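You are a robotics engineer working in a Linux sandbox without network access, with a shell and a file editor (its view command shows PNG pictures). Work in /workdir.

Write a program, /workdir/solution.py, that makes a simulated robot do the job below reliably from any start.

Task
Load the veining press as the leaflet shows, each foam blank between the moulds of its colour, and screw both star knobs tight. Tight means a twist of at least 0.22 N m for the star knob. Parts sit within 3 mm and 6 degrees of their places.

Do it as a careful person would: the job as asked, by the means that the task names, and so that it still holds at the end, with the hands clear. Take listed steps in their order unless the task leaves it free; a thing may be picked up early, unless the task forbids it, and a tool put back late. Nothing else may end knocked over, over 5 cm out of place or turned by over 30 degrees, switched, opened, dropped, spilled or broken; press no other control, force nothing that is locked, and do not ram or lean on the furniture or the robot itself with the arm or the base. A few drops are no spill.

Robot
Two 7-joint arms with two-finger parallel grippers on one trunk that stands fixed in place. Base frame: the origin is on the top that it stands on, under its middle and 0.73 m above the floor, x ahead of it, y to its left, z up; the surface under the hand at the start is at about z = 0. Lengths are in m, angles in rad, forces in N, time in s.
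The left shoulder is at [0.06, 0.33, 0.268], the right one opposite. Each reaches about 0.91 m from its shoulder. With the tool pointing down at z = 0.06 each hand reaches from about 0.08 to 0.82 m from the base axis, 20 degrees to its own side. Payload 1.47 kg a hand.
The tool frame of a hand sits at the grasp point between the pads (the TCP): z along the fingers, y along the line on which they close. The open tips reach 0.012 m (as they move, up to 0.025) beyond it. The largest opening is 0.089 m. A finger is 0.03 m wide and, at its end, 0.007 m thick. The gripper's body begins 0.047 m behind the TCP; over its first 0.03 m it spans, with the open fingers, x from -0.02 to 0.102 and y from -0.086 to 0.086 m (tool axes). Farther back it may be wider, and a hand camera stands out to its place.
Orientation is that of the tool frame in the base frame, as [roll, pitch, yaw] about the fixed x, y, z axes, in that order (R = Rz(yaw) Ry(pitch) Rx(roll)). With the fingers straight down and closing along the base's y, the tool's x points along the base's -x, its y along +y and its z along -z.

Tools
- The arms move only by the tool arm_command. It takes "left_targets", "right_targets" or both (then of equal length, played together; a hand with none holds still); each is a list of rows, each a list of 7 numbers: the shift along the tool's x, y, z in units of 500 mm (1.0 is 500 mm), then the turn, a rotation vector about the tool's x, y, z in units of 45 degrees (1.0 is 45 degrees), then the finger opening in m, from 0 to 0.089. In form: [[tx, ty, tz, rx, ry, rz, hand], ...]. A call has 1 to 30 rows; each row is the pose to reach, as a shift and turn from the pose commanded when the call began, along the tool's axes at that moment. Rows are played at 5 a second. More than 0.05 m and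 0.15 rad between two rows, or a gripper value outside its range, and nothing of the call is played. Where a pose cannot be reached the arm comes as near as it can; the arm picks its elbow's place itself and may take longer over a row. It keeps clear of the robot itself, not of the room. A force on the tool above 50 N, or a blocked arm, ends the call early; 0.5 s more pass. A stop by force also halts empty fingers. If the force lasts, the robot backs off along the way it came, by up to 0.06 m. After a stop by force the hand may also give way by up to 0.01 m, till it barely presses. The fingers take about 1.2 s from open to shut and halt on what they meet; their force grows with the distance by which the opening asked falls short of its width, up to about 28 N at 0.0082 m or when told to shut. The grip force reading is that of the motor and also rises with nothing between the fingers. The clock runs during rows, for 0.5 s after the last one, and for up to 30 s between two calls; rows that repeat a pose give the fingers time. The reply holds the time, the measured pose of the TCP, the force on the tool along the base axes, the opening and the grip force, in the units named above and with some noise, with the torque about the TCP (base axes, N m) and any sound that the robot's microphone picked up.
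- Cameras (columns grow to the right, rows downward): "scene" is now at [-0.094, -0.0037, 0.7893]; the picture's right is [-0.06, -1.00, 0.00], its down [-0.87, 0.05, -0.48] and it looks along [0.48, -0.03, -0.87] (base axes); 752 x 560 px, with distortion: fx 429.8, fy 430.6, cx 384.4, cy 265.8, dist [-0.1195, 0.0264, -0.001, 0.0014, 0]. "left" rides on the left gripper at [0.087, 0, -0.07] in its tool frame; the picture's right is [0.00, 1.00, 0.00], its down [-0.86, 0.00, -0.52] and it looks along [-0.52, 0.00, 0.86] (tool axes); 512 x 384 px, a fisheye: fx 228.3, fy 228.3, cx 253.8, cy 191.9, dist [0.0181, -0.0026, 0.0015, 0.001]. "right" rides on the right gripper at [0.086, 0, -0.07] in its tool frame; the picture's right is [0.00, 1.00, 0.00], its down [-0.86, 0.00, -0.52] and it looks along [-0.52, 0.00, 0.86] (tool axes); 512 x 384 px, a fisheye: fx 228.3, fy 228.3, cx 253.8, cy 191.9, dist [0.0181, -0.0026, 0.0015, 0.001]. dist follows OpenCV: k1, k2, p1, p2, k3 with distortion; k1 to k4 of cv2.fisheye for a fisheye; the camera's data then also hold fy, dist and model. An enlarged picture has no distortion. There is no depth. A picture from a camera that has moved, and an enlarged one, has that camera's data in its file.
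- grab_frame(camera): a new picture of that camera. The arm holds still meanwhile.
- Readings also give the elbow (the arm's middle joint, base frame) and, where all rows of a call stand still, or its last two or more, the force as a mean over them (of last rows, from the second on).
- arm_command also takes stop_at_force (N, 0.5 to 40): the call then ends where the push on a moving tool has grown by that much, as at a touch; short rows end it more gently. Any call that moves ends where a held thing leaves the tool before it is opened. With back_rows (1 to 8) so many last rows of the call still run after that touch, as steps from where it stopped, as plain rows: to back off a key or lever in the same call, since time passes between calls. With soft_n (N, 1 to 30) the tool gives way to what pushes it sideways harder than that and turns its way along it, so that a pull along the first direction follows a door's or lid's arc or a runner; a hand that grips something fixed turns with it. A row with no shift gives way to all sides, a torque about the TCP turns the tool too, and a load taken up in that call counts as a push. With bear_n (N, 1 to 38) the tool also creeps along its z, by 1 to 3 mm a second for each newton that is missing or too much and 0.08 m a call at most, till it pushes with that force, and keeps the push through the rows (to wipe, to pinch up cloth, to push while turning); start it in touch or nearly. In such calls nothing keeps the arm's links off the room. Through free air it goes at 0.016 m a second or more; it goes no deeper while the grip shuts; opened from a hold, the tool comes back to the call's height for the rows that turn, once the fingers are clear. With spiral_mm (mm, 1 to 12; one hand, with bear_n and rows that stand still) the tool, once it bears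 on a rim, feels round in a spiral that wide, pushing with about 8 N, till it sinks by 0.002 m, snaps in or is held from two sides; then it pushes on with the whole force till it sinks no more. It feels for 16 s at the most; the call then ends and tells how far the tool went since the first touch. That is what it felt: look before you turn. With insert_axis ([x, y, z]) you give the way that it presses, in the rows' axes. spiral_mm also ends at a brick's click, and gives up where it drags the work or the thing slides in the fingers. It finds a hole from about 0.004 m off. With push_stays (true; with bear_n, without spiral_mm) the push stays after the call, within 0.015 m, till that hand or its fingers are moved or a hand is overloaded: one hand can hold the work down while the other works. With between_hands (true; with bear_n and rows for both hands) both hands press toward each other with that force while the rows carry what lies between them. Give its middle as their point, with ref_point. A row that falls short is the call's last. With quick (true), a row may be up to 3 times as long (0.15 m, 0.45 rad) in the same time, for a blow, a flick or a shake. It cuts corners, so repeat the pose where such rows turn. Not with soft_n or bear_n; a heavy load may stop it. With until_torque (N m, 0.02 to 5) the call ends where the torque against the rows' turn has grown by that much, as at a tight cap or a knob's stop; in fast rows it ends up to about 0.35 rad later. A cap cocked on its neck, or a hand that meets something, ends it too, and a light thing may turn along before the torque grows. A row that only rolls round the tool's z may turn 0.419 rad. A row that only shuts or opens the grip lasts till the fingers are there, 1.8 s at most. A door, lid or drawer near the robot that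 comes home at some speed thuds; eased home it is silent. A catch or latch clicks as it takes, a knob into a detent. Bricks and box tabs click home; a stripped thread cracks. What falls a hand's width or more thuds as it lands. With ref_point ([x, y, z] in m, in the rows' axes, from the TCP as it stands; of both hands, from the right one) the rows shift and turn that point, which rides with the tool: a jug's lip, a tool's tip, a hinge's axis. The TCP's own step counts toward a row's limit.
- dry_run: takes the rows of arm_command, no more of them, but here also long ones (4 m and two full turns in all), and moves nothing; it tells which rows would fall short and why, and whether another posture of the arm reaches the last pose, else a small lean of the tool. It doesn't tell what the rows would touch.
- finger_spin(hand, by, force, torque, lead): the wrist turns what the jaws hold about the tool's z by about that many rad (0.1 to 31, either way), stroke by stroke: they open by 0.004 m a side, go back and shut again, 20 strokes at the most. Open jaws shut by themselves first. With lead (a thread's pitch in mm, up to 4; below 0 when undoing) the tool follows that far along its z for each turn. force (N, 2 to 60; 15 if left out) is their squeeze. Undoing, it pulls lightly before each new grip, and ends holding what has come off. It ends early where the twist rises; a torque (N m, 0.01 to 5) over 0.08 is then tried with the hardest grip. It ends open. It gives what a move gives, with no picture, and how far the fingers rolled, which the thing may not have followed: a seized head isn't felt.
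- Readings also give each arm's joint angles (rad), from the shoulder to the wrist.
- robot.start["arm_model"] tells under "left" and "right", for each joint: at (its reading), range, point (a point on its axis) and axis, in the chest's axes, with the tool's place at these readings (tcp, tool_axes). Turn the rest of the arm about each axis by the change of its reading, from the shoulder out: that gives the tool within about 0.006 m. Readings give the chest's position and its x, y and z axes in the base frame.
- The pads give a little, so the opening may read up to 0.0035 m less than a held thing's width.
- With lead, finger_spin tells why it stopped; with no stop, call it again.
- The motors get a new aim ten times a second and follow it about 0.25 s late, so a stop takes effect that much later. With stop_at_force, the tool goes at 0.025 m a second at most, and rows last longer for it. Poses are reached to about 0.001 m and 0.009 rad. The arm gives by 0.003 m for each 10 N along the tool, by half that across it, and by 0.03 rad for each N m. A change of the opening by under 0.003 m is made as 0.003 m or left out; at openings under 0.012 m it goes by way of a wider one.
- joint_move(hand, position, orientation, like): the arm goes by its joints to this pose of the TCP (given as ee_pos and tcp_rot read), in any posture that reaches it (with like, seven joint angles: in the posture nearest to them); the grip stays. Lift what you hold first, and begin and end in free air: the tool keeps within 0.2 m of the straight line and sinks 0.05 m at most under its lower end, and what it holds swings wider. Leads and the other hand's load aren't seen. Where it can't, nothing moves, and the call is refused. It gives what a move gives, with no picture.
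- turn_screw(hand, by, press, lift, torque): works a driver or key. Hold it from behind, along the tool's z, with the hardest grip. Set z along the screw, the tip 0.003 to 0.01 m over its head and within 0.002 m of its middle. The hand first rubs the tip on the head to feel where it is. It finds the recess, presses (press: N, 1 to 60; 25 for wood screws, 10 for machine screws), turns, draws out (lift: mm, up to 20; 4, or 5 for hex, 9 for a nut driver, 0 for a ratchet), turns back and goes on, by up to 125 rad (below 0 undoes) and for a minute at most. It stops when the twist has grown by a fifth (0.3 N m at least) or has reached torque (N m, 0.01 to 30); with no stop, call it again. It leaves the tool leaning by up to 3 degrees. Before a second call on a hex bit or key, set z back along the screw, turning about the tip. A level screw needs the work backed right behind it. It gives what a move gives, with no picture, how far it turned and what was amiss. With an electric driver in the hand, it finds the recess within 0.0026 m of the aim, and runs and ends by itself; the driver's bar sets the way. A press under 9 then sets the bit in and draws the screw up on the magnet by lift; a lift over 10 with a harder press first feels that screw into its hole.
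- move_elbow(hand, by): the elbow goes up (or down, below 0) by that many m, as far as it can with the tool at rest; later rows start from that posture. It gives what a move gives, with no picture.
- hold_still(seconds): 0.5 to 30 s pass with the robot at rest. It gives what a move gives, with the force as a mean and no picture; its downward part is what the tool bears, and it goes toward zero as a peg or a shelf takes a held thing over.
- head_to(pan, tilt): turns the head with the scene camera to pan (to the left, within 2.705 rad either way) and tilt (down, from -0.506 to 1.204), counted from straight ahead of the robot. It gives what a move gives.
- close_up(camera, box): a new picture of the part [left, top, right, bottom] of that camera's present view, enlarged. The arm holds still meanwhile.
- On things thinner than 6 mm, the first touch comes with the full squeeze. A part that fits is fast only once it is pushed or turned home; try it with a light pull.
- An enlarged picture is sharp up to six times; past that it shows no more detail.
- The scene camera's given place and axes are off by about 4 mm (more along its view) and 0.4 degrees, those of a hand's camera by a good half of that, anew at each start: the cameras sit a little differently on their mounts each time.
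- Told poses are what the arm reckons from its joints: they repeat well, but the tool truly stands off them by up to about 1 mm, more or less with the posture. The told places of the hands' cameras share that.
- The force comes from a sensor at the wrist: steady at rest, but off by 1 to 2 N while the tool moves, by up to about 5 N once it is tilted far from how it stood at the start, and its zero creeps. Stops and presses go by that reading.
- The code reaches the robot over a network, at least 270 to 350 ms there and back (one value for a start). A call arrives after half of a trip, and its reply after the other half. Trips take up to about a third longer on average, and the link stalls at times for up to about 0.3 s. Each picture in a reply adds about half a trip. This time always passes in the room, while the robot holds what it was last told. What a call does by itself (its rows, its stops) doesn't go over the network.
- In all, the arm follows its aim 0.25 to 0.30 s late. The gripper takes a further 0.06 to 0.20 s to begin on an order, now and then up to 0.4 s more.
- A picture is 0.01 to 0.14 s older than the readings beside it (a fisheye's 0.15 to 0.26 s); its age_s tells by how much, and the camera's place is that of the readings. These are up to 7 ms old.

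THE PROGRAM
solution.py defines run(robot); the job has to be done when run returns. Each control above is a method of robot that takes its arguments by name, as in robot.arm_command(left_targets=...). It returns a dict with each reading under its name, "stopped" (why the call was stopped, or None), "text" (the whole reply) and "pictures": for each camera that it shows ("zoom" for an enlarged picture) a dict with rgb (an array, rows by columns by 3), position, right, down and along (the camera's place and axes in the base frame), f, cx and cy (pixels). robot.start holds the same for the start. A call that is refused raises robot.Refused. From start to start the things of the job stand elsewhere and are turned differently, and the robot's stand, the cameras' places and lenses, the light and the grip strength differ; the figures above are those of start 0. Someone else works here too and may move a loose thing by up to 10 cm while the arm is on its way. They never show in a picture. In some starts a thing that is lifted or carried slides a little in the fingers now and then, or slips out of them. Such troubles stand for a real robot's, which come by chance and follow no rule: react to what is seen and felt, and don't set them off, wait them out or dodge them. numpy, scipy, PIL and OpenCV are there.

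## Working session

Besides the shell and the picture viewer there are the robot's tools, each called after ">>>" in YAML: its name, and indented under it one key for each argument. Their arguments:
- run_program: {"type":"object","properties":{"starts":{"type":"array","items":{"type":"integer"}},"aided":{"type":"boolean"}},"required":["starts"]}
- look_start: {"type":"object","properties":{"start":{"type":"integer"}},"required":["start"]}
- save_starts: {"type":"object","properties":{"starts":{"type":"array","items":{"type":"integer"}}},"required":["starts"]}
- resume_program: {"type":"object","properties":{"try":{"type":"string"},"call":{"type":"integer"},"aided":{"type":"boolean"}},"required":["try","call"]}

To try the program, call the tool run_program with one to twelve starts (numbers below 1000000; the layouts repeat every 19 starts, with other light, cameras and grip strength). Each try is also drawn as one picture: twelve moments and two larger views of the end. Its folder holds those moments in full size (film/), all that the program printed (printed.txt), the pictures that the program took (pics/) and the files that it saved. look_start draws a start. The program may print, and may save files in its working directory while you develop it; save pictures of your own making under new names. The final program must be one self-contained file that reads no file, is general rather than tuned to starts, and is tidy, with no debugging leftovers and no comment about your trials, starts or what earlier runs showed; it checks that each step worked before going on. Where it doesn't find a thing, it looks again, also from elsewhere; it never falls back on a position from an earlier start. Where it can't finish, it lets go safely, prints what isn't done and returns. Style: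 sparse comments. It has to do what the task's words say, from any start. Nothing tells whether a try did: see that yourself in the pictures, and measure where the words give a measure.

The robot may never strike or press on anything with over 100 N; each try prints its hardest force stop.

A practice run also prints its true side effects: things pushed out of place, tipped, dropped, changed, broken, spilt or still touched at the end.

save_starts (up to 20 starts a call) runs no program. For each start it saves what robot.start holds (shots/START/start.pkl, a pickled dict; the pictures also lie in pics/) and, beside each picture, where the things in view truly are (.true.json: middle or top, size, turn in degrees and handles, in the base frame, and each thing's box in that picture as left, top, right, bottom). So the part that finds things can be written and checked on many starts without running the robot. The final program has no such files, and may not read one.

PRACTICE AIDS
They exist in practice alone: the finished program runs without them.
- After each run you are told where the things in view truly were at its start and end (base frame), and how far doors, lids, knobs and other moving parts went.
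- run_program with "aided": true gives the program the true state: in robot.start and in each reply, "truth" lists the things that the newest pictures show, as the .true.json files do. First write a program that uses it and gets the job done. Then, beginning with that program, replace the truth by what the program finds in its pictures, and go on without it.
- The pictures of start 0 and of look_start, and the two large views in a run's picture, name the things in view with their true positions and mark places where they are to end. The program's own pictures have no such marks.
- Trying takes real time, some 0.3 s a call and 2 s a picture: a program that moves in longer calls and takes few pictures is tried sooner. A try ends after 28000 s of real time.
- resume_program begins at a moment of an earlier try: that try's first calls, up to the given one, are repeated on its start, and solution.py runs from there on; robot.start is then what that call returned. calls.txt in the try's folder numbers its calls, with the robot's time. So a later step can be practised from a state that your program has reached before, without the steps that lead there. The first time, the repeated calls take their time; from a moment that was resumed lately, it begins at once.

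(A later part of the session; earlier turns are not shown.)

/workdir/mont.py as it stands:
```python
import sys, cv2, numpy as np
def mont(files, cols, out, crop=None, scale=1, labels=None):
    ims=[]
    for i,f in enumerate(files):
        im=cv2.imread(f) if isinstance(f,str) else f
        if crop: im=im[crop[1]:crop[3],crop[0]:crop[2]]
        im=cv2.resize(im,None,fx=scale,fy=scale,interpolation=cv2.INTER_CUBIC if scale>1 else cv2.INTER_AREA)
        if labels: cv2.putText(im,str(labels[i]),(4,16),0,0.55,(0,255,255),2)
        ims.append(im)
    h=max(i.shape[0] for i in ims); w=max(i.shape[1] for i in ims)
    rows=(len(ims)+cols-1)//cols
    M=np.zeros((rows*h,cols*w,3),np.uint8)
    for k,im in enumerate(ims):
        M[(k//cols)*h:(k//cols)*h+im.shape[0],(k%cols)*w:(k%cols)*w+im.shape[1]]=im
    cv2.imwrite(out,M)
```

View /workdir/m1.png

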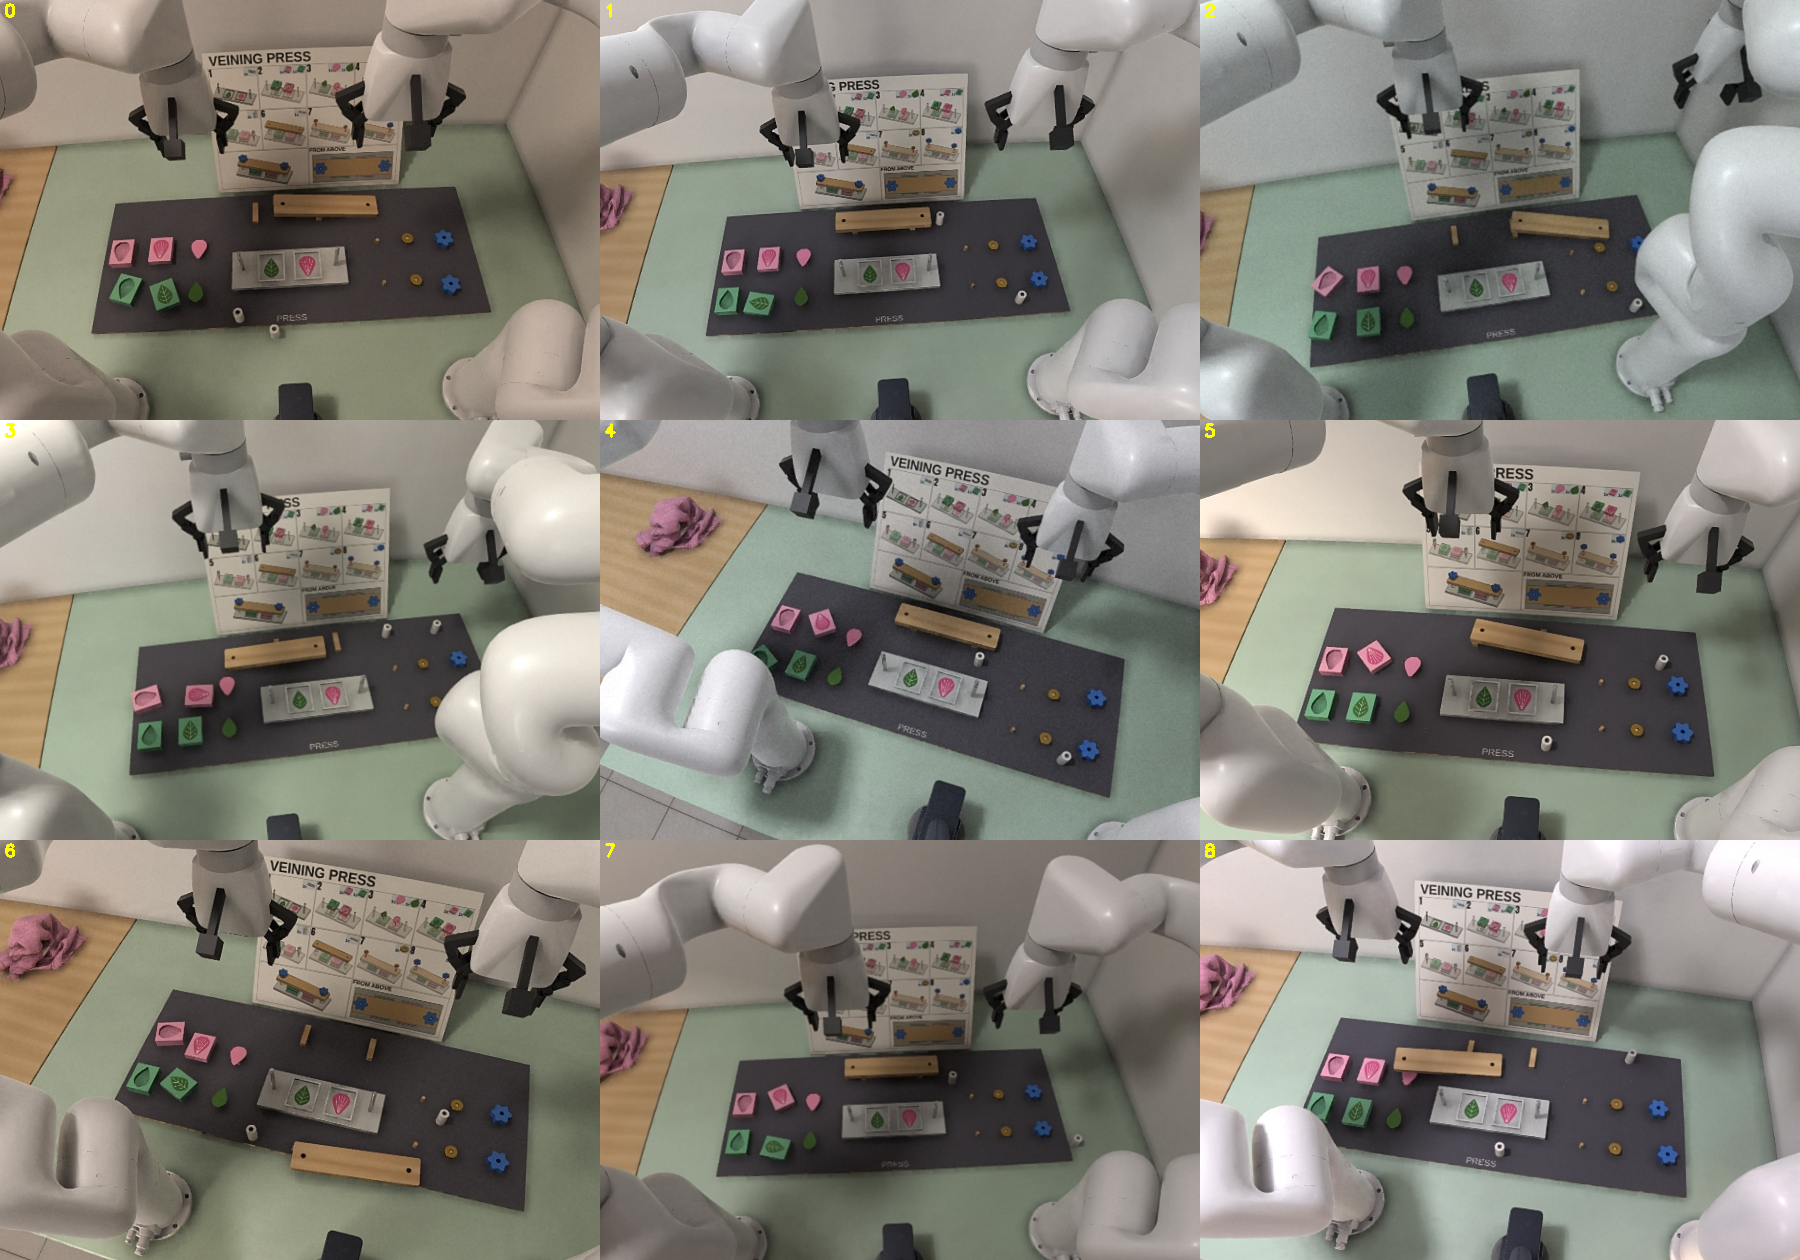

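View /workdir/m2.png

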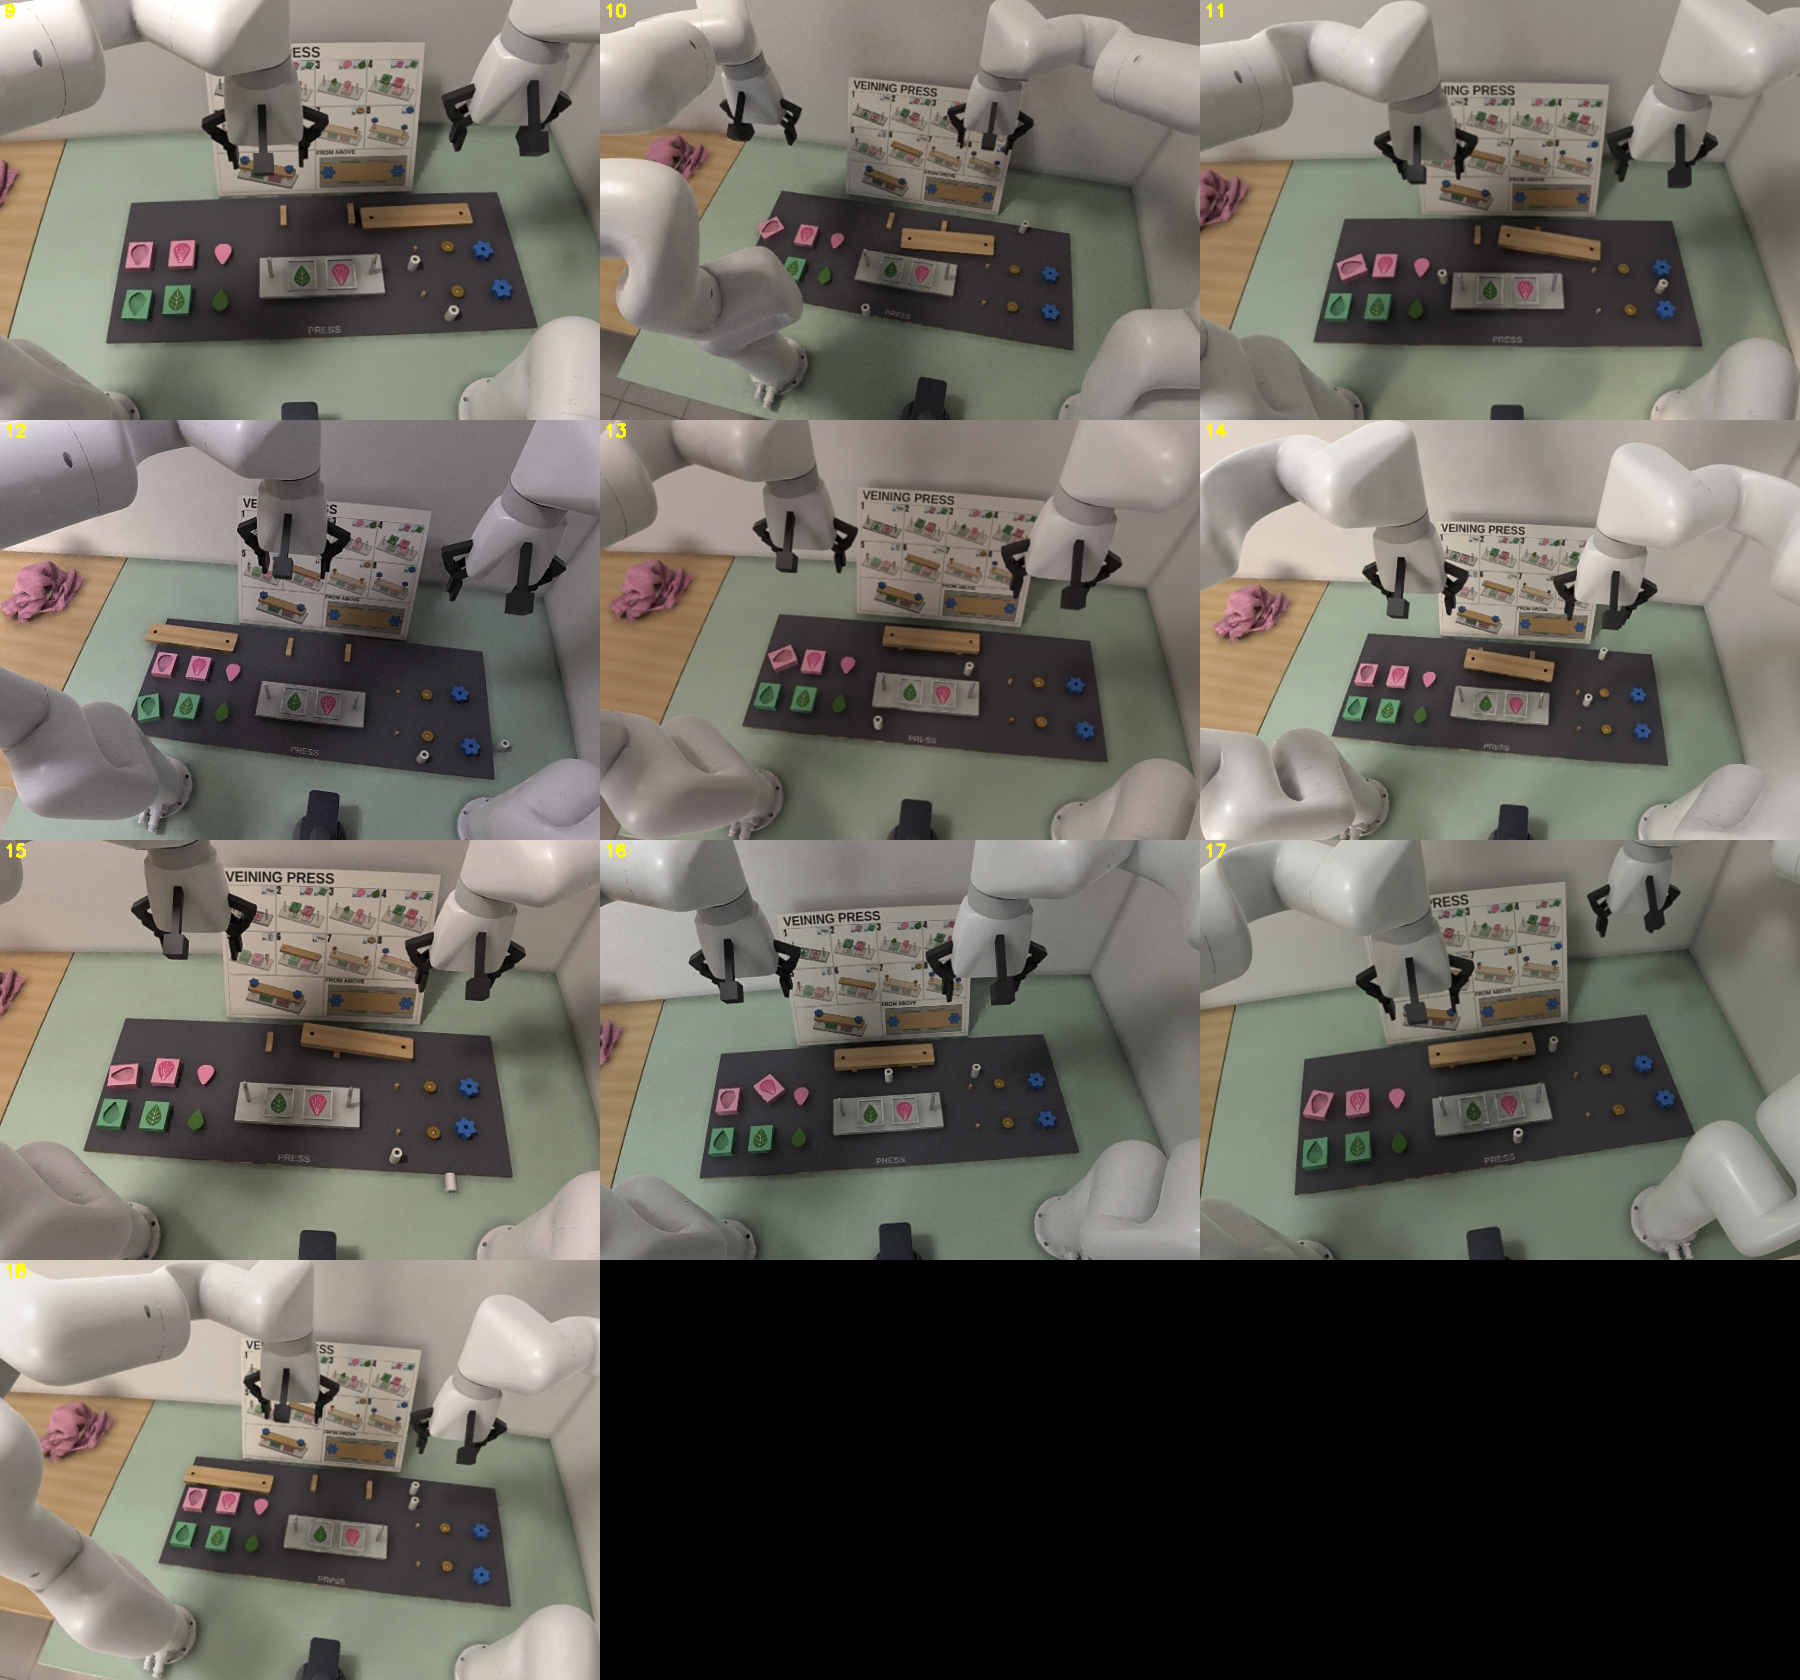

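```bash
cd /workdir; python3 - <<'E'
import json,collections,pickle
import numpy as np
D=collections.defaultdict(list)
for s in range(19):
    t={}
    al=[]
    for c in ('scene','left','right'):
        for x in json.load(open(f'/workdir/shots/{s}/pics/000_{c}.true.json'))['things']:
            k=(x['name'],tuple(x['centre']))
            if k not in t: t[k]=x
    b=[x for x in t.values() if x['name']=='press base'][0]
    st=pickle.load(open(f'shots/{s}/start.pkl','rb'))
    print(s,'base',b['centre'],b['yaw'],len(t),st['left_ee_pos'],st['right_ee_pos'],st['head pan, tilt'],st['pictures']['scene']['position'],st['pictures']['scene']['f'],st['pictures']['left']['f'])
    for x in t.values():
        D[x['name']].append((s,np.round(np.array(x['centre'])-[b['centre'][0],b['centre'][1],0],3).tolist(),x['yaw'],x['tilt'],x['foot_top_z'],x['size']))
for n,l in D.items():
    print(n,set(tuple(e[-1]) for e in l))
    seen=collections.OrderedDict()
    for e in l: seen.setdefault(str(e[1:-1]),[]).append(e[0])
    for k,v in seen.items(): print('   ',k,v)
E
cat > solution.py <<'E'
import numpy as np
def run(robot):
    r=robot.joint_move(hand="left",position=[0.3,0.45,0.35],orientation=[3.1416,0,3.1416]); print(r["text"])
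    r=robot.joint_move(hand="right",position=[0.3,-0.45,0.35],orientation=[3.1416,0,3.1416]); print(r["text"])
    r=robot.grab_frame(camera="scene"); print(r["text"])
    for b in ([270,40,500,200],[280,60,390,140],[380,55,490,135],[280,110,390,195],[380,105,490,190],[170,220,310,325],[300,230,440,335],[440,210,560,300]):
        r=robot.close_up(camera="scene",box=b); print(r["text"]); p=r["pictures"]["zoom"]; print({k:(v if k!='rgb' else v.shape) for k,v in p.items()})
E
```

```text
0 base [0.334, 0.0, 0.046] -90.0 16 [0.4377, 0.15, 0.2694] [0.3586, -0.1595, 0.3505] [-0.056, 1.065] [-0.094  -0.0037  0.7893] 429.8 228.3
1 base [0.334, 0.0, 0.046] -90.0 16 [0.4487, 0.1131, 0.2738] [0.3889, -0.2516, 0.3443] [-0.075, 1.045] [-0.0928 -0.005   0.7906] 391.2 228.3
2 base [0.284, -0.05, 0.046] -90.0 16 [0.4626, 0.0185, 0.3133] [0.4476, -0.4733, 0.3311] [-0.162, 1.059] [-0.0945 -0.0108  0.7897] 396.3 228.3
3 base [0.334, -0.1, 0.046] -90.0 16 [0.4624, 0.0278, 0.3374] [0.437, -0.382, 0.2521] [-0.134, 1.03] [-0.0922 -0.0092  0.7917] 414.6 228.3
4 base [0.284, 0.1, 0.046] -90.0 16 [0.3669, 0.2821, 0.3425] [0.4574, -0.0706, 0.2499] [0.316, 1.107] [-0.1     0.0195  0.7866] 413.3 228.3
5 base [0.284, 0.05, 0.046] -90.0 16 [0.4454, 0.1249, 0.2906] [0.4056, -0.223, 0.262] [0.087, 1.082] [-0.0954  0.0056  0.7881] 444.2 228.3
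6 base [0.334, 0.1, 0.046] -90.0 16 [0.392, 0.2457, 0.3099] [0.3731, -0.1189, 0.337] [0.264, 1.073] [-0.0967  0.017   0.7888] 463.4 228.3
7 base [0.334, 0.0, 0.046] -90.0 16 [0.3829, 0.0808, 0.2971] [0.391, -0.247, 0.2768] [-0.049, 1.031] [-0.0918 -0.0035  0.7916] 384.4 228.3
8 base [0.284, 0.1, 0.046] -90.0 16 [0.4146, 0.3046, 0.2938] [0.4624, -0.0206, 0.2599] [0.157, 1.084] [-0.096   0.0101  0.7881] 425.9 228.3
9 base [0.334, -0.05, 0.046] -90.0 16 [0.3899, 0.0337, 0.284] [0.3691, -0.2795, 0.3329] [-0.038, 1.045] [-0.0927 -0.0026  0.7906] 466.2 228.3
10 base [0.334, 0.1, 0.046] -90.0 16 [0.455, 0.4117, 0.2837] [0.5439, -0.0298, 0.2503] [0.188, 1.047] [-0.094   0.0127  0.7904] 372.0 228.3
11 base [0.334, 0.0, 0.046] -90.0 16 [0.4423, 0.1384, 0.2626] [0.4003, -0.2313, 0.3054] [0.007, 1.019] [-9.090e-02  4.000e-04  7.924e-01] 417.7 228.3
12 base [0.284, 0.05, 0.046] -90.0 16 [0.3802, 0.0922, 0.3248] [0.3345, -0.2036, 0.355] [0.134, 1.072] [-0.0949  0.0088  0.7889] 389.1 228.3
13 base [0.334, 0.0, 0.046] -90.0 16 [0.4087, 0.2181, 0.3176] [0.3528, -0.1707, 0.3483] [0.101, 1.058] [-0.0937  0.0067  0.7899] 396.6 228.3
14 base [0.334, 0.05, 0.046] -90.0 16 [0.3431, 0.1877, 0.3393] [0.3727, -0.1201, 0.3146] [0.091, 1.011] [-0.0906  0.0063  0.793 ] 363.7 228.3
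15 base [0.334, 0.05, 0.046] -90.0 16 [0.4204, 0.1929, 0.3175] [0.4234, -0.1861, 0.2661] [0.072, 1.065] [-0.0941  0.0046  0.7893] 458.8 228.3
16 base [0.334, 0.0, 0.046] -90.0 16 [0.417, 0.201, 0.3177] [0.3604, -0.1537, 0.3426] [-0.077, 1.056] [-0.0935 -0.0051  0.7899] 411.2 228.3
17 base [0.334, -0.05, 0.046] -90.0 16 [0.3892, 0.0446, 0.2799] [0.5527, -0.3459, 0.2561] [-0.155, 1.058] [-0.0941 -0.0104  0.7896] 440.7 228.3
18 base [0.334, 0.0, 0.046] -90.0 16 [0.4485, 0.1135, 0.2744] [0.4232, -0.1868, 0.2507] [0.131, 1.044] [-0.0931  0.0087  0.7907] 378.5 228.3
lower leaf mould {(0.048, 0.058, 0.018)}
    ([-0.033, 0.334, 0.015], 72.0, 0, [0.006, 0.024]) [0]
    ([-0.045, 0.355, 0.015], -90.0, 0, [0.006, 0.024]) [1, 3, 5, 6, 7, 8, 10, 11, 13, 14, 15, 16, 17, 18]
    ([-0.038, 0.369, 0.015], -104.0, 0, [0.006, 0.024]) [2]
    ([-0.06, 0.358, 0.015], 149.0, 0, [0.006, 0.024]) [4]
    ([-0.052, 0.345, 0.015], 87.0, 0, [0.006, 0.024]) [9]
    ([-0.059, 0.357, 0.015], 110.0, 0, [0.006, 0.024]) [12]
leaf blank {(0.029, 0.045, 0.002)}
    ([-0.045, 0.19, 0.017], -90.0, 0, [0.016, 0.018]) [0, 1, 2, 3, 4, 5, 6, 7, 8, 9, 10, 11, 12, 13, 14, 15, 16, 17, 18]
upper leaf mould {(0.048, 0.058, 0.019)}
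    ([-0.05, 0.252, 0.016], -69.0, 0, [0.006, 0.025]) [0]
    ([-0.059, 0.281, 0.016], -13.0, 0, [0.006, 0.025]) [1]
    ([-0.045, 0.27, 0.016], -90.0, 0, [0.006, 0.025]) [2, 3, 4, 5, 8, 9, 10, 11, 12, 13, 14, 15, 16, 17, 18]
    ([-0.04, 0.279, 0.016], -23.0, 0, [0.006, 0.025]) [6]
    ([-0.063, 0.265, 0.016], 167.0, 0, [0.006, 0.025]) [7]
stop sleeve {(0.018, 0.018, 0.032)}
    ([-0.103, 0.102, 0.022], -166.0, 0, [0.006, 0.038]) [0]
    ([-0.138, 0.034, 0.016], 8.0, 0, [0.0, 0.032]) [0]
    ([-0.086, -0.288, 0.022], -133.0, 0, [0.006, 0.038]) [1]
    ([0.138, -0.138, 0.022], 176.0, 0, [0.006, 0.038]) [1]
    ([-0.073, -0.417, 0.016], 100.0, 0, [0.0, 0.032]) [2]
    ([-0.099, -0.291, 0.022], -150.0, 0, [0.006, 0.038]) [2]
    ([0.154, -0.192, 0.022], 18.0, 0, [0.006, 0.038]) [3]
    ([0.151, -0.314, 0.022], -170.0, 0, [0.006, 0.038]) [3]
    ([0.084, -0.087, 0.022], 103.0, 0, [0.006, 0.038]) [4]
    ([-0.076, -0.296, 0.022], -169.0, 0, [0.006, 0.038]) [4]
    ([0.105, -0.312, 0.022], -160.0, 0, [0.006, 0.038]) [5]
    ([-0.087, -0.087, 0.022], -162.0, 0, [0.006, 0.038]) [5]
    ([0.019, -0.23, 0.022], 79.0, 0, [0.006, 0.038]) [6]
    ([-0.104, 0.106, 0.022], -150.0, 0, [0.006, 0.038]) [6]
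    ([-0.078, -0.413, 0.016], 107.0, 0, [0.0, 0.032]) [7]
    ([0.104, -0.148, 0.022], 172.0, 0, [0.006, 0.038]) [7]
    ([-0.082, -0.033, 0.022], 48.0, 0, [0.006, 0.038]) [8]
    ([0.175, -0.282, 0.022], -84.0, 0, [0.006, 0.038]) [8]
    ([-0.092, -0.233, 0.022], -126.0, 0, [0.006, 0.038]) [9]
    ([0.016, -0.179, 0.022], 33.0, 0, [0.006, 0.038]) [9]
    ([-0.117, 0.07, 0.022], 55.0, 0, [0.006, 0.038]) [10]
    ([0.183, -0.273, 0.022], -6.0, 0, [0.006, 0.038]) [10]
    ([0.008, -0.33, 0.022], 4.0, 0, [0.006, 0.038]) [11]
    ([0.029, 0.139, 0.022], 0.0, 0, [0.006, 0.038]) [11]
    ([-0.048, -0.417, 0.016], -73.0, 0, [0.0, 0.032]) [12]
    ([-0.095, -0.243, 0.022], 98.0, 0, [0.006, 0.038]) [12]
    ([-0.085, 0.097, 0.022], 157.0, 0, [0.006, 0.038]) [13]
    ([0.071, -0.092, 0.022], -153.0, 0, [0.006, 0.038]) [13]
    ([0.028, -0.211, 0.022], 145.0, 0, [0.006, 0.038]) [14]
    ([0.175, -0.257, 0.022], -109.0, 0, [0.006, 0.038]) [14]
    ([-0.138, -0.282, 0.008], -89.0, 90, [-0.003, 0.02]) [15]
    ([-0.098, -0.182, 0.022], -137.0, 0, [0.006, 0.038]) [15]
    ([0.092, -0.008, 0.022], -17.0, 0, [0.006, 0.038]) [16]
    ([0.09, -0.206, 0.022], 141.0, 0, [0.006, 0.038]) [16]
    ([-0.072, -0.042, 0.022], -177.0, 0, [0.006, 0.038]) [17]
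    ([0.135, -0.157, 0.022], -32.0, 0, [0.006, 0.038]) [17]
    ([0.111, -0.179, 0.022], 167.0, 0, [0.006, 0.038]) [18]
    ([0.157, -0.181, 0.022], 55.0, 0, [0.006, 0.038]) [18]
thick washer {(0.024, 0.024, 0.005)}
    ([-0.045, -0.255, 0.017], -90.0, 0, [0.014, 0.019]) [0, 1, 2, 3, 4, 5, 6, 7, 8, 9, 10, 11, 12, 13, 14, 15, 16, 17, 18]
    ([0.055, -0.255, 0.017], -90.0, 0, [0.014, 0.019]) [0, 1, 2, 3, 4, 5, 6, 7, 8, 9, 10, 11, 12, 13, 14, 15, 16, 17, 18]
lower petal mould {(0.048, 0.058, 0.018)}
    ([0.055, 0.355, 0.015], -90.0, 0, [0.006, 0.024]) [0, 1, 4, 5, 7, 8, 9, 12, 14, 16, 18]
    ([0.065, 0.364, 0.015], -132.0, 0, [0.006, 0.024]) [2]
    ([0.045, 0.368, 0.015], 14.0, 0, [0.006, 0.024]) [3]
    ([0.074, 0.347, 0.015], 17.0, 0, [0.006, 0.024]) [6]
    ([0.06, 0.372, 0.015], -134.0, 0, [0.006, 0.024]) [10]
    ([0.051, 0.345, 0.015], 27.0, 0, [0.006, 0.024]) [11]
    ([0.058, 0.347, 0.015], -146.0, 0, [0.006, 0.024]) [13]
    ([0.041, 0.356, 0.015], -172.0, 0, [0.006, 0.024]) [15]
    ([0.065, 0.353, 0.015], -109.0, 0, [0.006, 0.024]) [17]
petal blank {(0.033, 0.045, 0.002)}
    ([0.055, 0.19, 0.017], -90.0, 0, [0.016, 0.018]) [0, 1, 2, 3, 4, 5, 6, 7, 9, 10, 11, 12, 13, 14, 15, 16, 17, 18]
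    ([0.057, 0.187, 0.017], -93.0, 4, [0.015, 0.019]) [8]
upper petal mould {(0.048, 0.058, 0.019)}
    ([0.055, 0.27, 0.016], -90.0, 0, [0.006, 0.025]) [0, 1, 2, 6, 8, 9, 10, 11, 12, 13, 14, 15, 17, 18]
    ([0.037, 0.251, 0.016], -4.0, 0, [0.006, 0.025]) [3]
    ([0.069, 0.27, 0.016], 130.0, 0, [0.006, 0.025]) [4]
    ([0.071, 0.272, 0.016], 134.0, 0, [0.006, 0.025]) [5]
    ([0.069, 0.267, 0.016], -63.0, 0, [0.006, 0.025]) [7]
    ([0.079, 0.263, 0.016], -50.0, 0, [0.006, 0.025]) [16]
press bar {(0.23, 0.052, 0.012)}
    ([0.148, -0.086, 0.021], -91.0, 5, [0.006, 0.036]) [0]
    ([0.145, 0.0, 0.022], -90.0, 0, [0.016, 0.028]) [1, 4, 7, 13, 16, 17]
    ([0.129, -0.179, 0.017], -104.0, 3, [0.006, 0.029]) [2]
    ([0.125, 0.078, 0.022], -91.0, 5, [0.006, 0.038]) [3]
    ([0.134, -0.037, 0.022], 81.0, 0, [0.016, 0.028]) [5]
    ([-0.111, -0.091, 0.012], -84.0, 0, [0.006, 0.018]) [6]
    ([0.099, 0.109, 0.023], -84.0, 8, [0.006, 0.039]) [8]
    ([0.133, -0.205, 0.012], -88.0, 0, [0.006, 0.018]) [9]
    ([0.102, -0.085, 0.018], 95.0, 13, [0.006, 0.03]) [10]
    ([0.118, -0.094, 0.021], 82.0, 4, [0.006, 0.035]) [11]
    ([0.142, 0.316, 0.012], -92.0, 0, [0.006, 0.018]) [12]
    ([0.114, -0.011, 0.021], 85.0, 14, [0.006, 0.036]) [14]
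    ([0.152, -0.111, 0.02], 86.0, 4, [0.006, 0.033]) [15]
    ([0.129, 0.29, 0.012], -92.0, 0, [0.006, 0.018]) [18]
star knob {(0.034, 0.039, 0.02)}
    ([-0.062, -0.322, 0.016], 60.0, 0, [0.006, 0.026]) [0]
    ([0.047, -0.332, 0.016], 61.0, 0, [0.006, 0.026]) [0]
    ([-0.045, -0.34, 0.016], -90.0, 0, [0.006, 0.026]) [1, 2, 3, 4, 5, 6, 7, 9, 10, 14, 16]
    ([0.055, -0.34, 0.016], -90.0, 0, [0.006, 0.026]) [1, 3, 5, 6, 7, 8, 10, 11, 13, 14, 16, 17, 18]
    ([0.048, -0.347, 0.016], 170.0, 0, [0.006, 0.026]) [2]
    ([0.072, -0.341, 0.016], -19.0, 0, [0.006, 0.026]) [4]
    ([-0.045, -0.357, 0.016], -139.0, 0, [0.006, 0.026]) [8]
    ([0.042, -0.323, 0.016], -169.0, 0, [0.006, 0.026]) [9]
    ([-0.046, -0.329, 0.016], -27.0, 0, [0.006, 0.026]) [11]
    ([-0.06, -0.345, 0.016], 154.0, 0, [0.006, 0.026]) [12]
    ([0.064, -0.328, 0.016], -139.0, 0, [0.006, 0.026]) [12]
    ([-0.057, -0.349, 0.016], -126.0, 0, [0.006, 0.026]) [13]
    ([-0.034, -0.315, 0.016], -112.0, 0, [0.006, 0.026]) [15]
    ([0.056, -0.331, 0.016], -130.0, 0, [0.006, 0.026]) [15]
    ([-0.037, -0.357, 0.016], -91.0, 0, [0.006, 0.026]) [17]
    ([-0.06, -0.33, 0.016], -124.0, 0, [0.006, 0.026]) [18]
press project board {(0.8, 0.32, 0.018)}
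    ([0.04, 0.0, 0.009], -90.0, 0, [0.0, 0.018]) [0, 1, 2, 3, 4, 5, 6, 7, 8, 9, 10, 11, 12, 13, 14, 15, 16, 17, 18]
press base {(0.235, 0.085, 0.079)}
    ([0.0, 0.0, 0.046], -90.0, 0, [0.006, 0.085]) [0, 1, 2, 3, 4, 5, 6, 7, 8, 9, 10, 11, 12, 13, 14, 15, 16, 17, 18]
press leaflet {(0.42, 0.193, 0.265)}
    ([0.31, -0.055, 0.133], -90.0, 0, [0.0, 0.265]) [0]
    ([0.305, 0.0, 0.133], -90.0, 0, [0.0, 0.265]) [1, 3, 4, 6, 7, 9, 12, 16, 17]
    ([0.308, -0.039, 0.133], -90.0, 0, [0.0, 0.265]) [2]
    ([0.312, -0.017, 0.133], -89.0, 0, [0.0, 0.265]) [5, 14]
    ([0.316, 0.004, 0.133], -91.0, 0, [0.0, 0.265]) [8]
    ([0.319, 0.004, 0.133], -90.0, 0, [0.0, 0.265]) [10]
    ([0.308, -0.001, 0.133], -90.0, 0, [0.0, 0.265]) [11]
    ([0.319, -0.013, 0.133], -90.0, 0, [0.0, 0.265]) [13]
    ([0.313, -0.036, 0.133], -89.0, 0, [0.0, 0.265]) [15]
    ([0.31, 0.063, 0.133], -89.0, 0, [0.0, 0.265]) [18]
```

>>> run_program:
  starts: [0]

```text
start 0: the program ran to its end; ended at 8 s after 11 calls; force stops 0; side effects: pressed on wallx- with the arm or base; picture: runs/002_start0/film.png
truly, at the start (base frame, m): lower leaf mould middle [0.301, 0.334, 0.015], turned 72.0 degrees; leaf blank middle [0.289, 0.19, 0.017], turned -90.0 degrees; upper leaf mould middle [0.284, 0.252, 0.016], turned -69.0 degrees; stop sleeve middle [0.231, 0.102, 0.022], turned -166.0 degrees; thick washer middle [0.289, -0.255, 0.017], turned -90.0 degrees; lower petal mould middle [0.389, 0.355, 0.015], turned -90.0 degrees; petal blank middle [0.389, 0.19, 0.017], turned -90.0 degrees; upper petal mould middle [0.389, 0.27, 0.016], turned -90.0 degrees; stop sleeve middle [0.196, 0.034, 0.016], turned 8.0 degrees; thick washer middle [0.389, -0.255, 0.017], turned -90.0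 degrees; press bar middle [0.482, -0.086, 0.021], turned -91.0 degrees; star knob middle [0.272, -0.322, 0.016], turned 60.0 degrees; star knob middle [0.381, -0.332, 0.016], turned 61.0 degrees; press project board middle [0.374, 0.0, 0.009], turned -90.0 degrees; press base middle [0.334, 0.0, 0.046], turned -90.0 degrees; press leaflet middle [0.644, -0.055, 0.133], turned -90.0 degrees
truly, at the end (base frame, m): lower leaf mould middle [0.301, 0.334, 0.015], turned 72.0 degrees; leaf blank middle [0.289, 0.19, 0.017], turned -90.0 degrees; upper leaf mould middle [0.284, 0.252, 0.016], turned -69.0 degrees; stop sleeve middle [0.231, 0.102, 0.022], turned -166.0 degrees; thick washer middle [0.289, -0.255, 0.017], turned -90.0 degrees; lower petal mould middle [0.389, 0.355, 0.015], turned -90.0 degrees; petal blank middle [0.389, 0.19, 0.017], turned -90.0 degrees; upper petal mould middle [0.389, 0.27, 0.016], turned -90.0 degrees; stop sleeve middle [0.196, 0.034, 0.016], turned 8.0 degrees; thick washer middle [0.389, -0.255, 0.017], turned -90.0 degrees; press bar middle [0.482, -0.086, 0.021], turned -91.0 degrees; star knob middle [0.272, -0.322, 0.016], turned 60.0 degrees; star knob middle [0.381, -0.332, 0.016], turned 61.0 degrees
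the commanded pose is now the measured one
taken
3.14 times; it has an f, cx and cy of its own
{'position': array([-0.094 , -0.0037,  0.7893]), 'right': array([-0.0555, -0.9985,  0.    ]), 'down': array([-0.8732,  0.0486, -0.4849]), 'along': array([ 0.4841, -0.0269, -0.8746]), 'f': 1348.7, 'cx': 375.0, 'cy': 752.1, 'age_s': 0.049, 'rgb': (561, 752, 3)}
6.54 times; it has an f, cx and cy of its own
{'position': array([-0.094 , -0.0037,  0.7893]), 'right': array([-0.0555, -0.9985,  0.    ]), 'down': array([-0.8732,  0.0486, -0.4849]), 'along': array([ 0.4841, -0.0269, -0.8746]), 'f': 2809.5, 'cx': 711.4, 'cy': 1389.3, 'age_s': 0.018, 'rgb': (561, 752, 3)}
6.54 times; it has an f, cx and cy of its own
{'position': array([-0.094 , -0.0037,  0.7893]), 'right': array([-0.0555, -0.9985,  0.    ]), 'down': array([-0.8732,  0.0486, -0.4849]), 'along': array([ 0.4841, -0.0269, -0.8746]), 'f': 2809.5, 'cx': 34.7, 'cy': 1422.7, 'age_s': 0.017, 'rgb': (561, 752, 3)}
6.36 times; it has an f, cx and cy of its own
{'position': array([-0.094 , -0.0037,  0.7893]), 'right': array([-0.0555, -0.9985,  0.    ]), 'down': array([-0.8732,  0.0486, -0.4849]), 'along': array([ 0.4841, -0.0269, -0.8746]), 'f': 2732.7, 'cx': 698.3, 'cy': 1011.2, 'age_s': 0.03, 'rgb': (561, 752, 3)}
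6.36 times; it has an f, cx and cy of its own
{'position': array([-0.094 , -0.0037,  0.7893]), 'right': array([-0.0555, -0.9985,  0.    ]), 'down': array([-0.8732,  0.0486, -0.4849]), 'along': array([ 0.4841, -0.0269, -0.8746]), 'f': 2732.7, 'cx': 47.4, 'cy': 1043.1, 'age_s': 0.033, 'rgb': (561, 752, 3)}
5.10 times; it has an f, cx and cy of its own
{'position': array([-0.094 , -0.0037,  0.7893]), 'right': array([-0.0555, -0.9985,  0.    ]), 'down': array([-0.8732,  0.0486, -0.4849]), 'along': array([ 0.4841, -0.0269, -0.8746]), 'f': 2192.8, 'cx': 1133.1, 'cy': 244.1, 'age_s': 0.039, 'rgb': (561, 752, 3)}
5.31 times; it has an f, cx and cy of its own
{'position': array([-0.094 , -0.0037,  0.7893]), 'right': array([-0.0555, -0.9985,  0.    ]), 'down': array([-0.8732,  0.0486, -0.4849]), 'along': array([ 0.4841, -0.0269, -0.8746]), 'f': 2281.4, 'cx': 454.0, 'cy': 190.8, 'age_s': 0.021, 'rgb': (561, 752, 3)}
6.09 times; it has an f, cx and cy of its own
{'position': array([-0.094 , -0.0037,  0.7893]), 'right': array([-0.0555, -0.9985,  0.    ]), 'down': array([-0.8732,  0.0486, -0.4849]), 'along': array([ 0.4841, -0.0269, -0.8746]), 'f': 2617.3, 'cx': -339.4, 'cy': 346.9, 'age_s': 0.034, 'rgb': (561, 752, 3)}
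```

```bash
cd /workdir; ls -R runs/002_start0; cat runs/002_start0/printed.txt | head -60; cat runs/002_start0/calls.txt
```

```text
runs/002_start0:
calls.txt
film
film.png
pics
printed.txt
solution.py

runs/002_start0/film:
00_0s.png
01_0s.png
02_0s.png
03_4s.png
04_4s.png
05_4s.png
06_4s.png
07_4s.png
08_4s.png
09_8s.png
10_8s.png
11_8s.png

runs/002_start0/pics:
000_left.json
000_left.png
000_right.json
000_right.png
000_scene.json
000_scene.png
003_scene.json
003_scene.png
004_zoom.json
004_zoom.png
005_zoom.json
005_zoom.png
006_zoom.json
006_zoom.png
007_zoom.json
007_zoom.png
008_zoom.json
008_zoom.png
009_zoom.json
009_zoom.png
010_zoom.json
010_zoom.png
011_zoom.json
011_zoom.png
time_s: 2.0
left_ee_pos: [0.3001, 0.4502, 0.3498]
left_tcp_rot: [-3.14, 0.002, 3.141]
left_wrist_force: [0.0, -0.1, 0.1]
left_moment: [0.01, 0.01, 0.01]
left_gripper_width: 0.0889
left_finger_force: 0.1
left_joint angles: [0.878, -1.136, -0.648, 2.234, -0.613, 1.885, -2.787]
left_elbow: [-0.0741, 0.541, 0.4288]
right_ee_pos: [0.3585, -0.1592, 0.3504]
right_tcp_rot: [3.14, 0.0, 3.14]
right_wrist_force: [0.0, 0.0, 0.0]
right_moment: [0.0, -0.01, 0.0]
right_gripper_width: 0.0889
right_finger_force: 0.1
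right_joint angles: [1.114, -0.517, -0.442, 2.119, -0.213, 1.496, -2.4]
right_elbow: [0.035, -0.4322, 0.546]
chest position: [-0.0, 0.0003, 0.2679]
chest axes: [[1.0, 0.0001, 0.0], [-0.0001, 1.0, 0.0], [0.0, 0.0, 1.0]]
head pan, tilt: [-0.056, 1.065]
time_s: 3.8
left_ee_pos: [0.3002, 0.4502, 0.3502]
left_tcp_rot: [3.14, 0.0, 3.141]
left_wrist_force: [0.1, -0.2, 0.1]
left_moment: [0.01, 0.02, 0.0]
left_gripper_width: 0.0889
left_finger_force: 0.0
left_joint angles: [0.878, -1.133, -0.646, 2.232, -0.613, 1.887, -2.787]
left_elbow: [-0.0741, 0.5411, 0.4301]
right_ee_pos: [0.3552, -0.2789, 0.3702]
right_tcp_rot: [-3.124, 0.026, -3.133]
right_wrist_force: [-0.2, 0.5, 0.1]
right_moment: [-0.08, -0.03, 0.01]
right_gripper_width: 0.0889
right_finger_force: 0.1
right_joint angles: [1.014, -0.749, -0.508, 2.162, -0.368, 1.642, -2.557]
right_elbow: [-0.0059, -0.484, 0.5139]
the right forearm leant on something, up to 192 N
chest position: [-0.0, 0.0001, 0.2679]
chest axes: [[1.0, -0.0002, 0.0], [0.0002, 1.0, -0.0001], [0.0, 0.0001, 1.0]]
head pan, tilt: [-0.056, 1.065]
hardest press of base, trunk or arm so far: 186 N
stops so far: 1
stopped (right hand): the arm was blocked (forearm on something outside); the commanded pose is now the measured one
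taken
3.14 times; it has an f, cx and cy of its own
{'position': array([-0.094 , -0.0037,  0.7893]), 'right': array([-0.0555, -0.9985,  0.    ]), 'down': array([-0.8732,  0.0486, -0.4849]), 'along': array([ 0.4841, -0.0269, -0.8746]), 'f': 1348.7, 'cx': 375.0, 'cy': 752.1, 'age_s': 0.049, 'rgb': (561, 752, 3)}
6.54 times; it has an f, cx and cy of its own
{'position': array([-0.094 , -0.0037,  0.7893]), 'right': array([-0.0555, -0.9985,  0.    ]), 'down': array([-0.8732,  0.0486, -0.4849]), 'along': array([ 0.4841, -0.0269, -0.8746]), 'f': 2809.5, 'cx': 711.4, 'cy': 1389.3, 'age_s': 0.018, 'rgb': (561, 752, 3)}
6.54 times; it has an f, cx and cy of its own
{'position': array([-0.094 , -0.0037,  0.7893]), 'right': array([-0.0555, -0.9985,  0.    ]), 'down': array([-0.8732,  0.0486, -0.4849]), 'along': array([ 0.4841, -0.0269, -0.8746]), 'f': 2809.5, 'cx': 34.7, 'cy': 1422.7, 'age_s': 0.017, 'rgb': (561, 752, 3)}
6.36 times; it has an f, cx and cy of its own
{'position': array([-0.094 , -0.0037,  0.7893]), 'right': array([-0.0555, -0.9985,  0.    ]), 'down': array([-0.8732,  0.0486, -0.4849]), 'along': array([ 0.4841, -0.0269, -0.8746]), 'f': 2732.7, 'cx': 698.3, 'cy': 1011.2, 'age_s': 0.03, 'rgb': (561, 752, 3)}
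6.36 times; it has an f, cx and cy of its own
{'position': array([-0.094 , -0.0037,  0.7893]), 'right': array([-0.0555, -0.9985,  0.    ]), 'down': array([-0.8732,  0.0486, -0.4849]), 'along': array([ 0.4841, -0.0269, -0.8746]), 'f': 2732.7, 'cx': 47.4, 'cy': 1043.1, 'age_s': 0.033, 'rgb': (561, 752, 3)}
5.10 times; it has an f, cx and cy of its own
{'position': array([-0.094 , -0.0037,  0.7893]), 'right': array([-0.0555, -0.9985,  0.    ]), 'down': array([-0.8732,  0.0486, -0.4849]), 'along': array([ 0.4841, -0.0269, -0.8746]), 'f': 2192.8, 'cx': 1133.1, 'cy': 244.1, 'age_s': 0.039, 'rgb': (561, 752, 3)}
5.31 times; it has an f, cx and cy of its own
{'position': array([-0.094 , -0.0037,  0.7893]), 'right': array([-0.0555, -0.9985,  0.    ]), 'down': array([-0.8732,  0.0486, -0.4849]), 'along': array([ 0.4841, -0.0269, -0.8746]), 'f': 2281.4, 'cx': 454.0, 'cy': 190.8, 'age_s': 0.021, 'rgb': (561, 752, 3)}
6.09 times; it has an f, cx and cy of its own
1 2.0 s joint_move
2 3.8 s joint_move
3 4.1 s grab_frame
4 4.6 s close_up
5 5.1 s close_up
6 5.6 s close_up
7 6.1 s close_up
8 6.5 s close_up
9 7.0 s close_up
10 7.4 s close_up
11 7.9 s close_up
```

View /workdir/runs/002_start0/film.png

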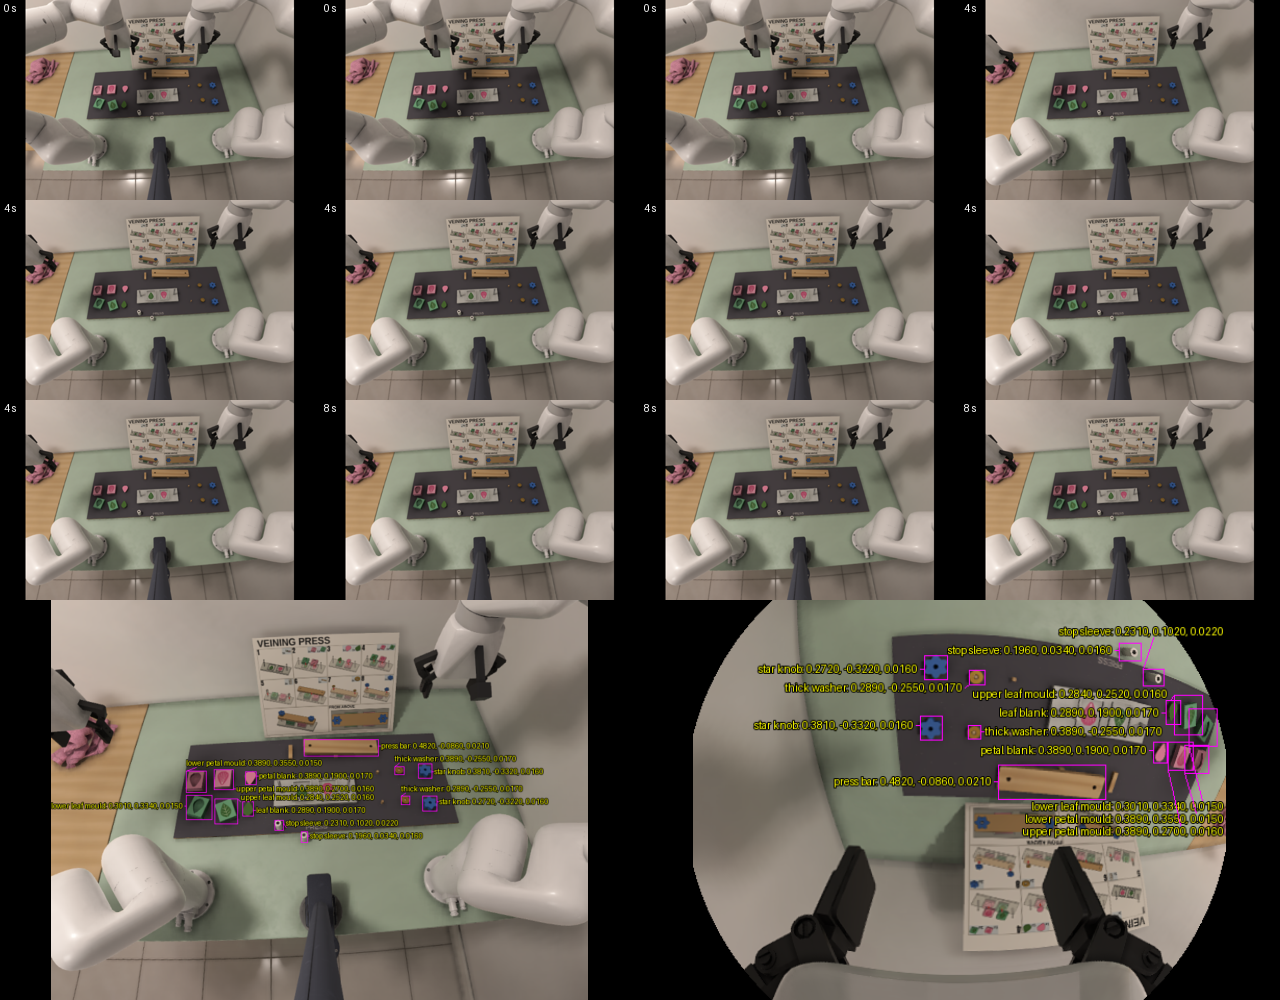

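```bash
cd /workdir; python3 -c "
from mont import *
mont([f'runs/002_start0/pics/{i:03d}_zoom.png' for i in (5,6,7,8)],2,'m1.png',scale=1.2)
mont([f'runs/002_start0/pics/{i:03d}_zoom.png' for i in (4,9,10,11)],2,'m2.png',scale=1.2)
"
```

```text
(no output)
```

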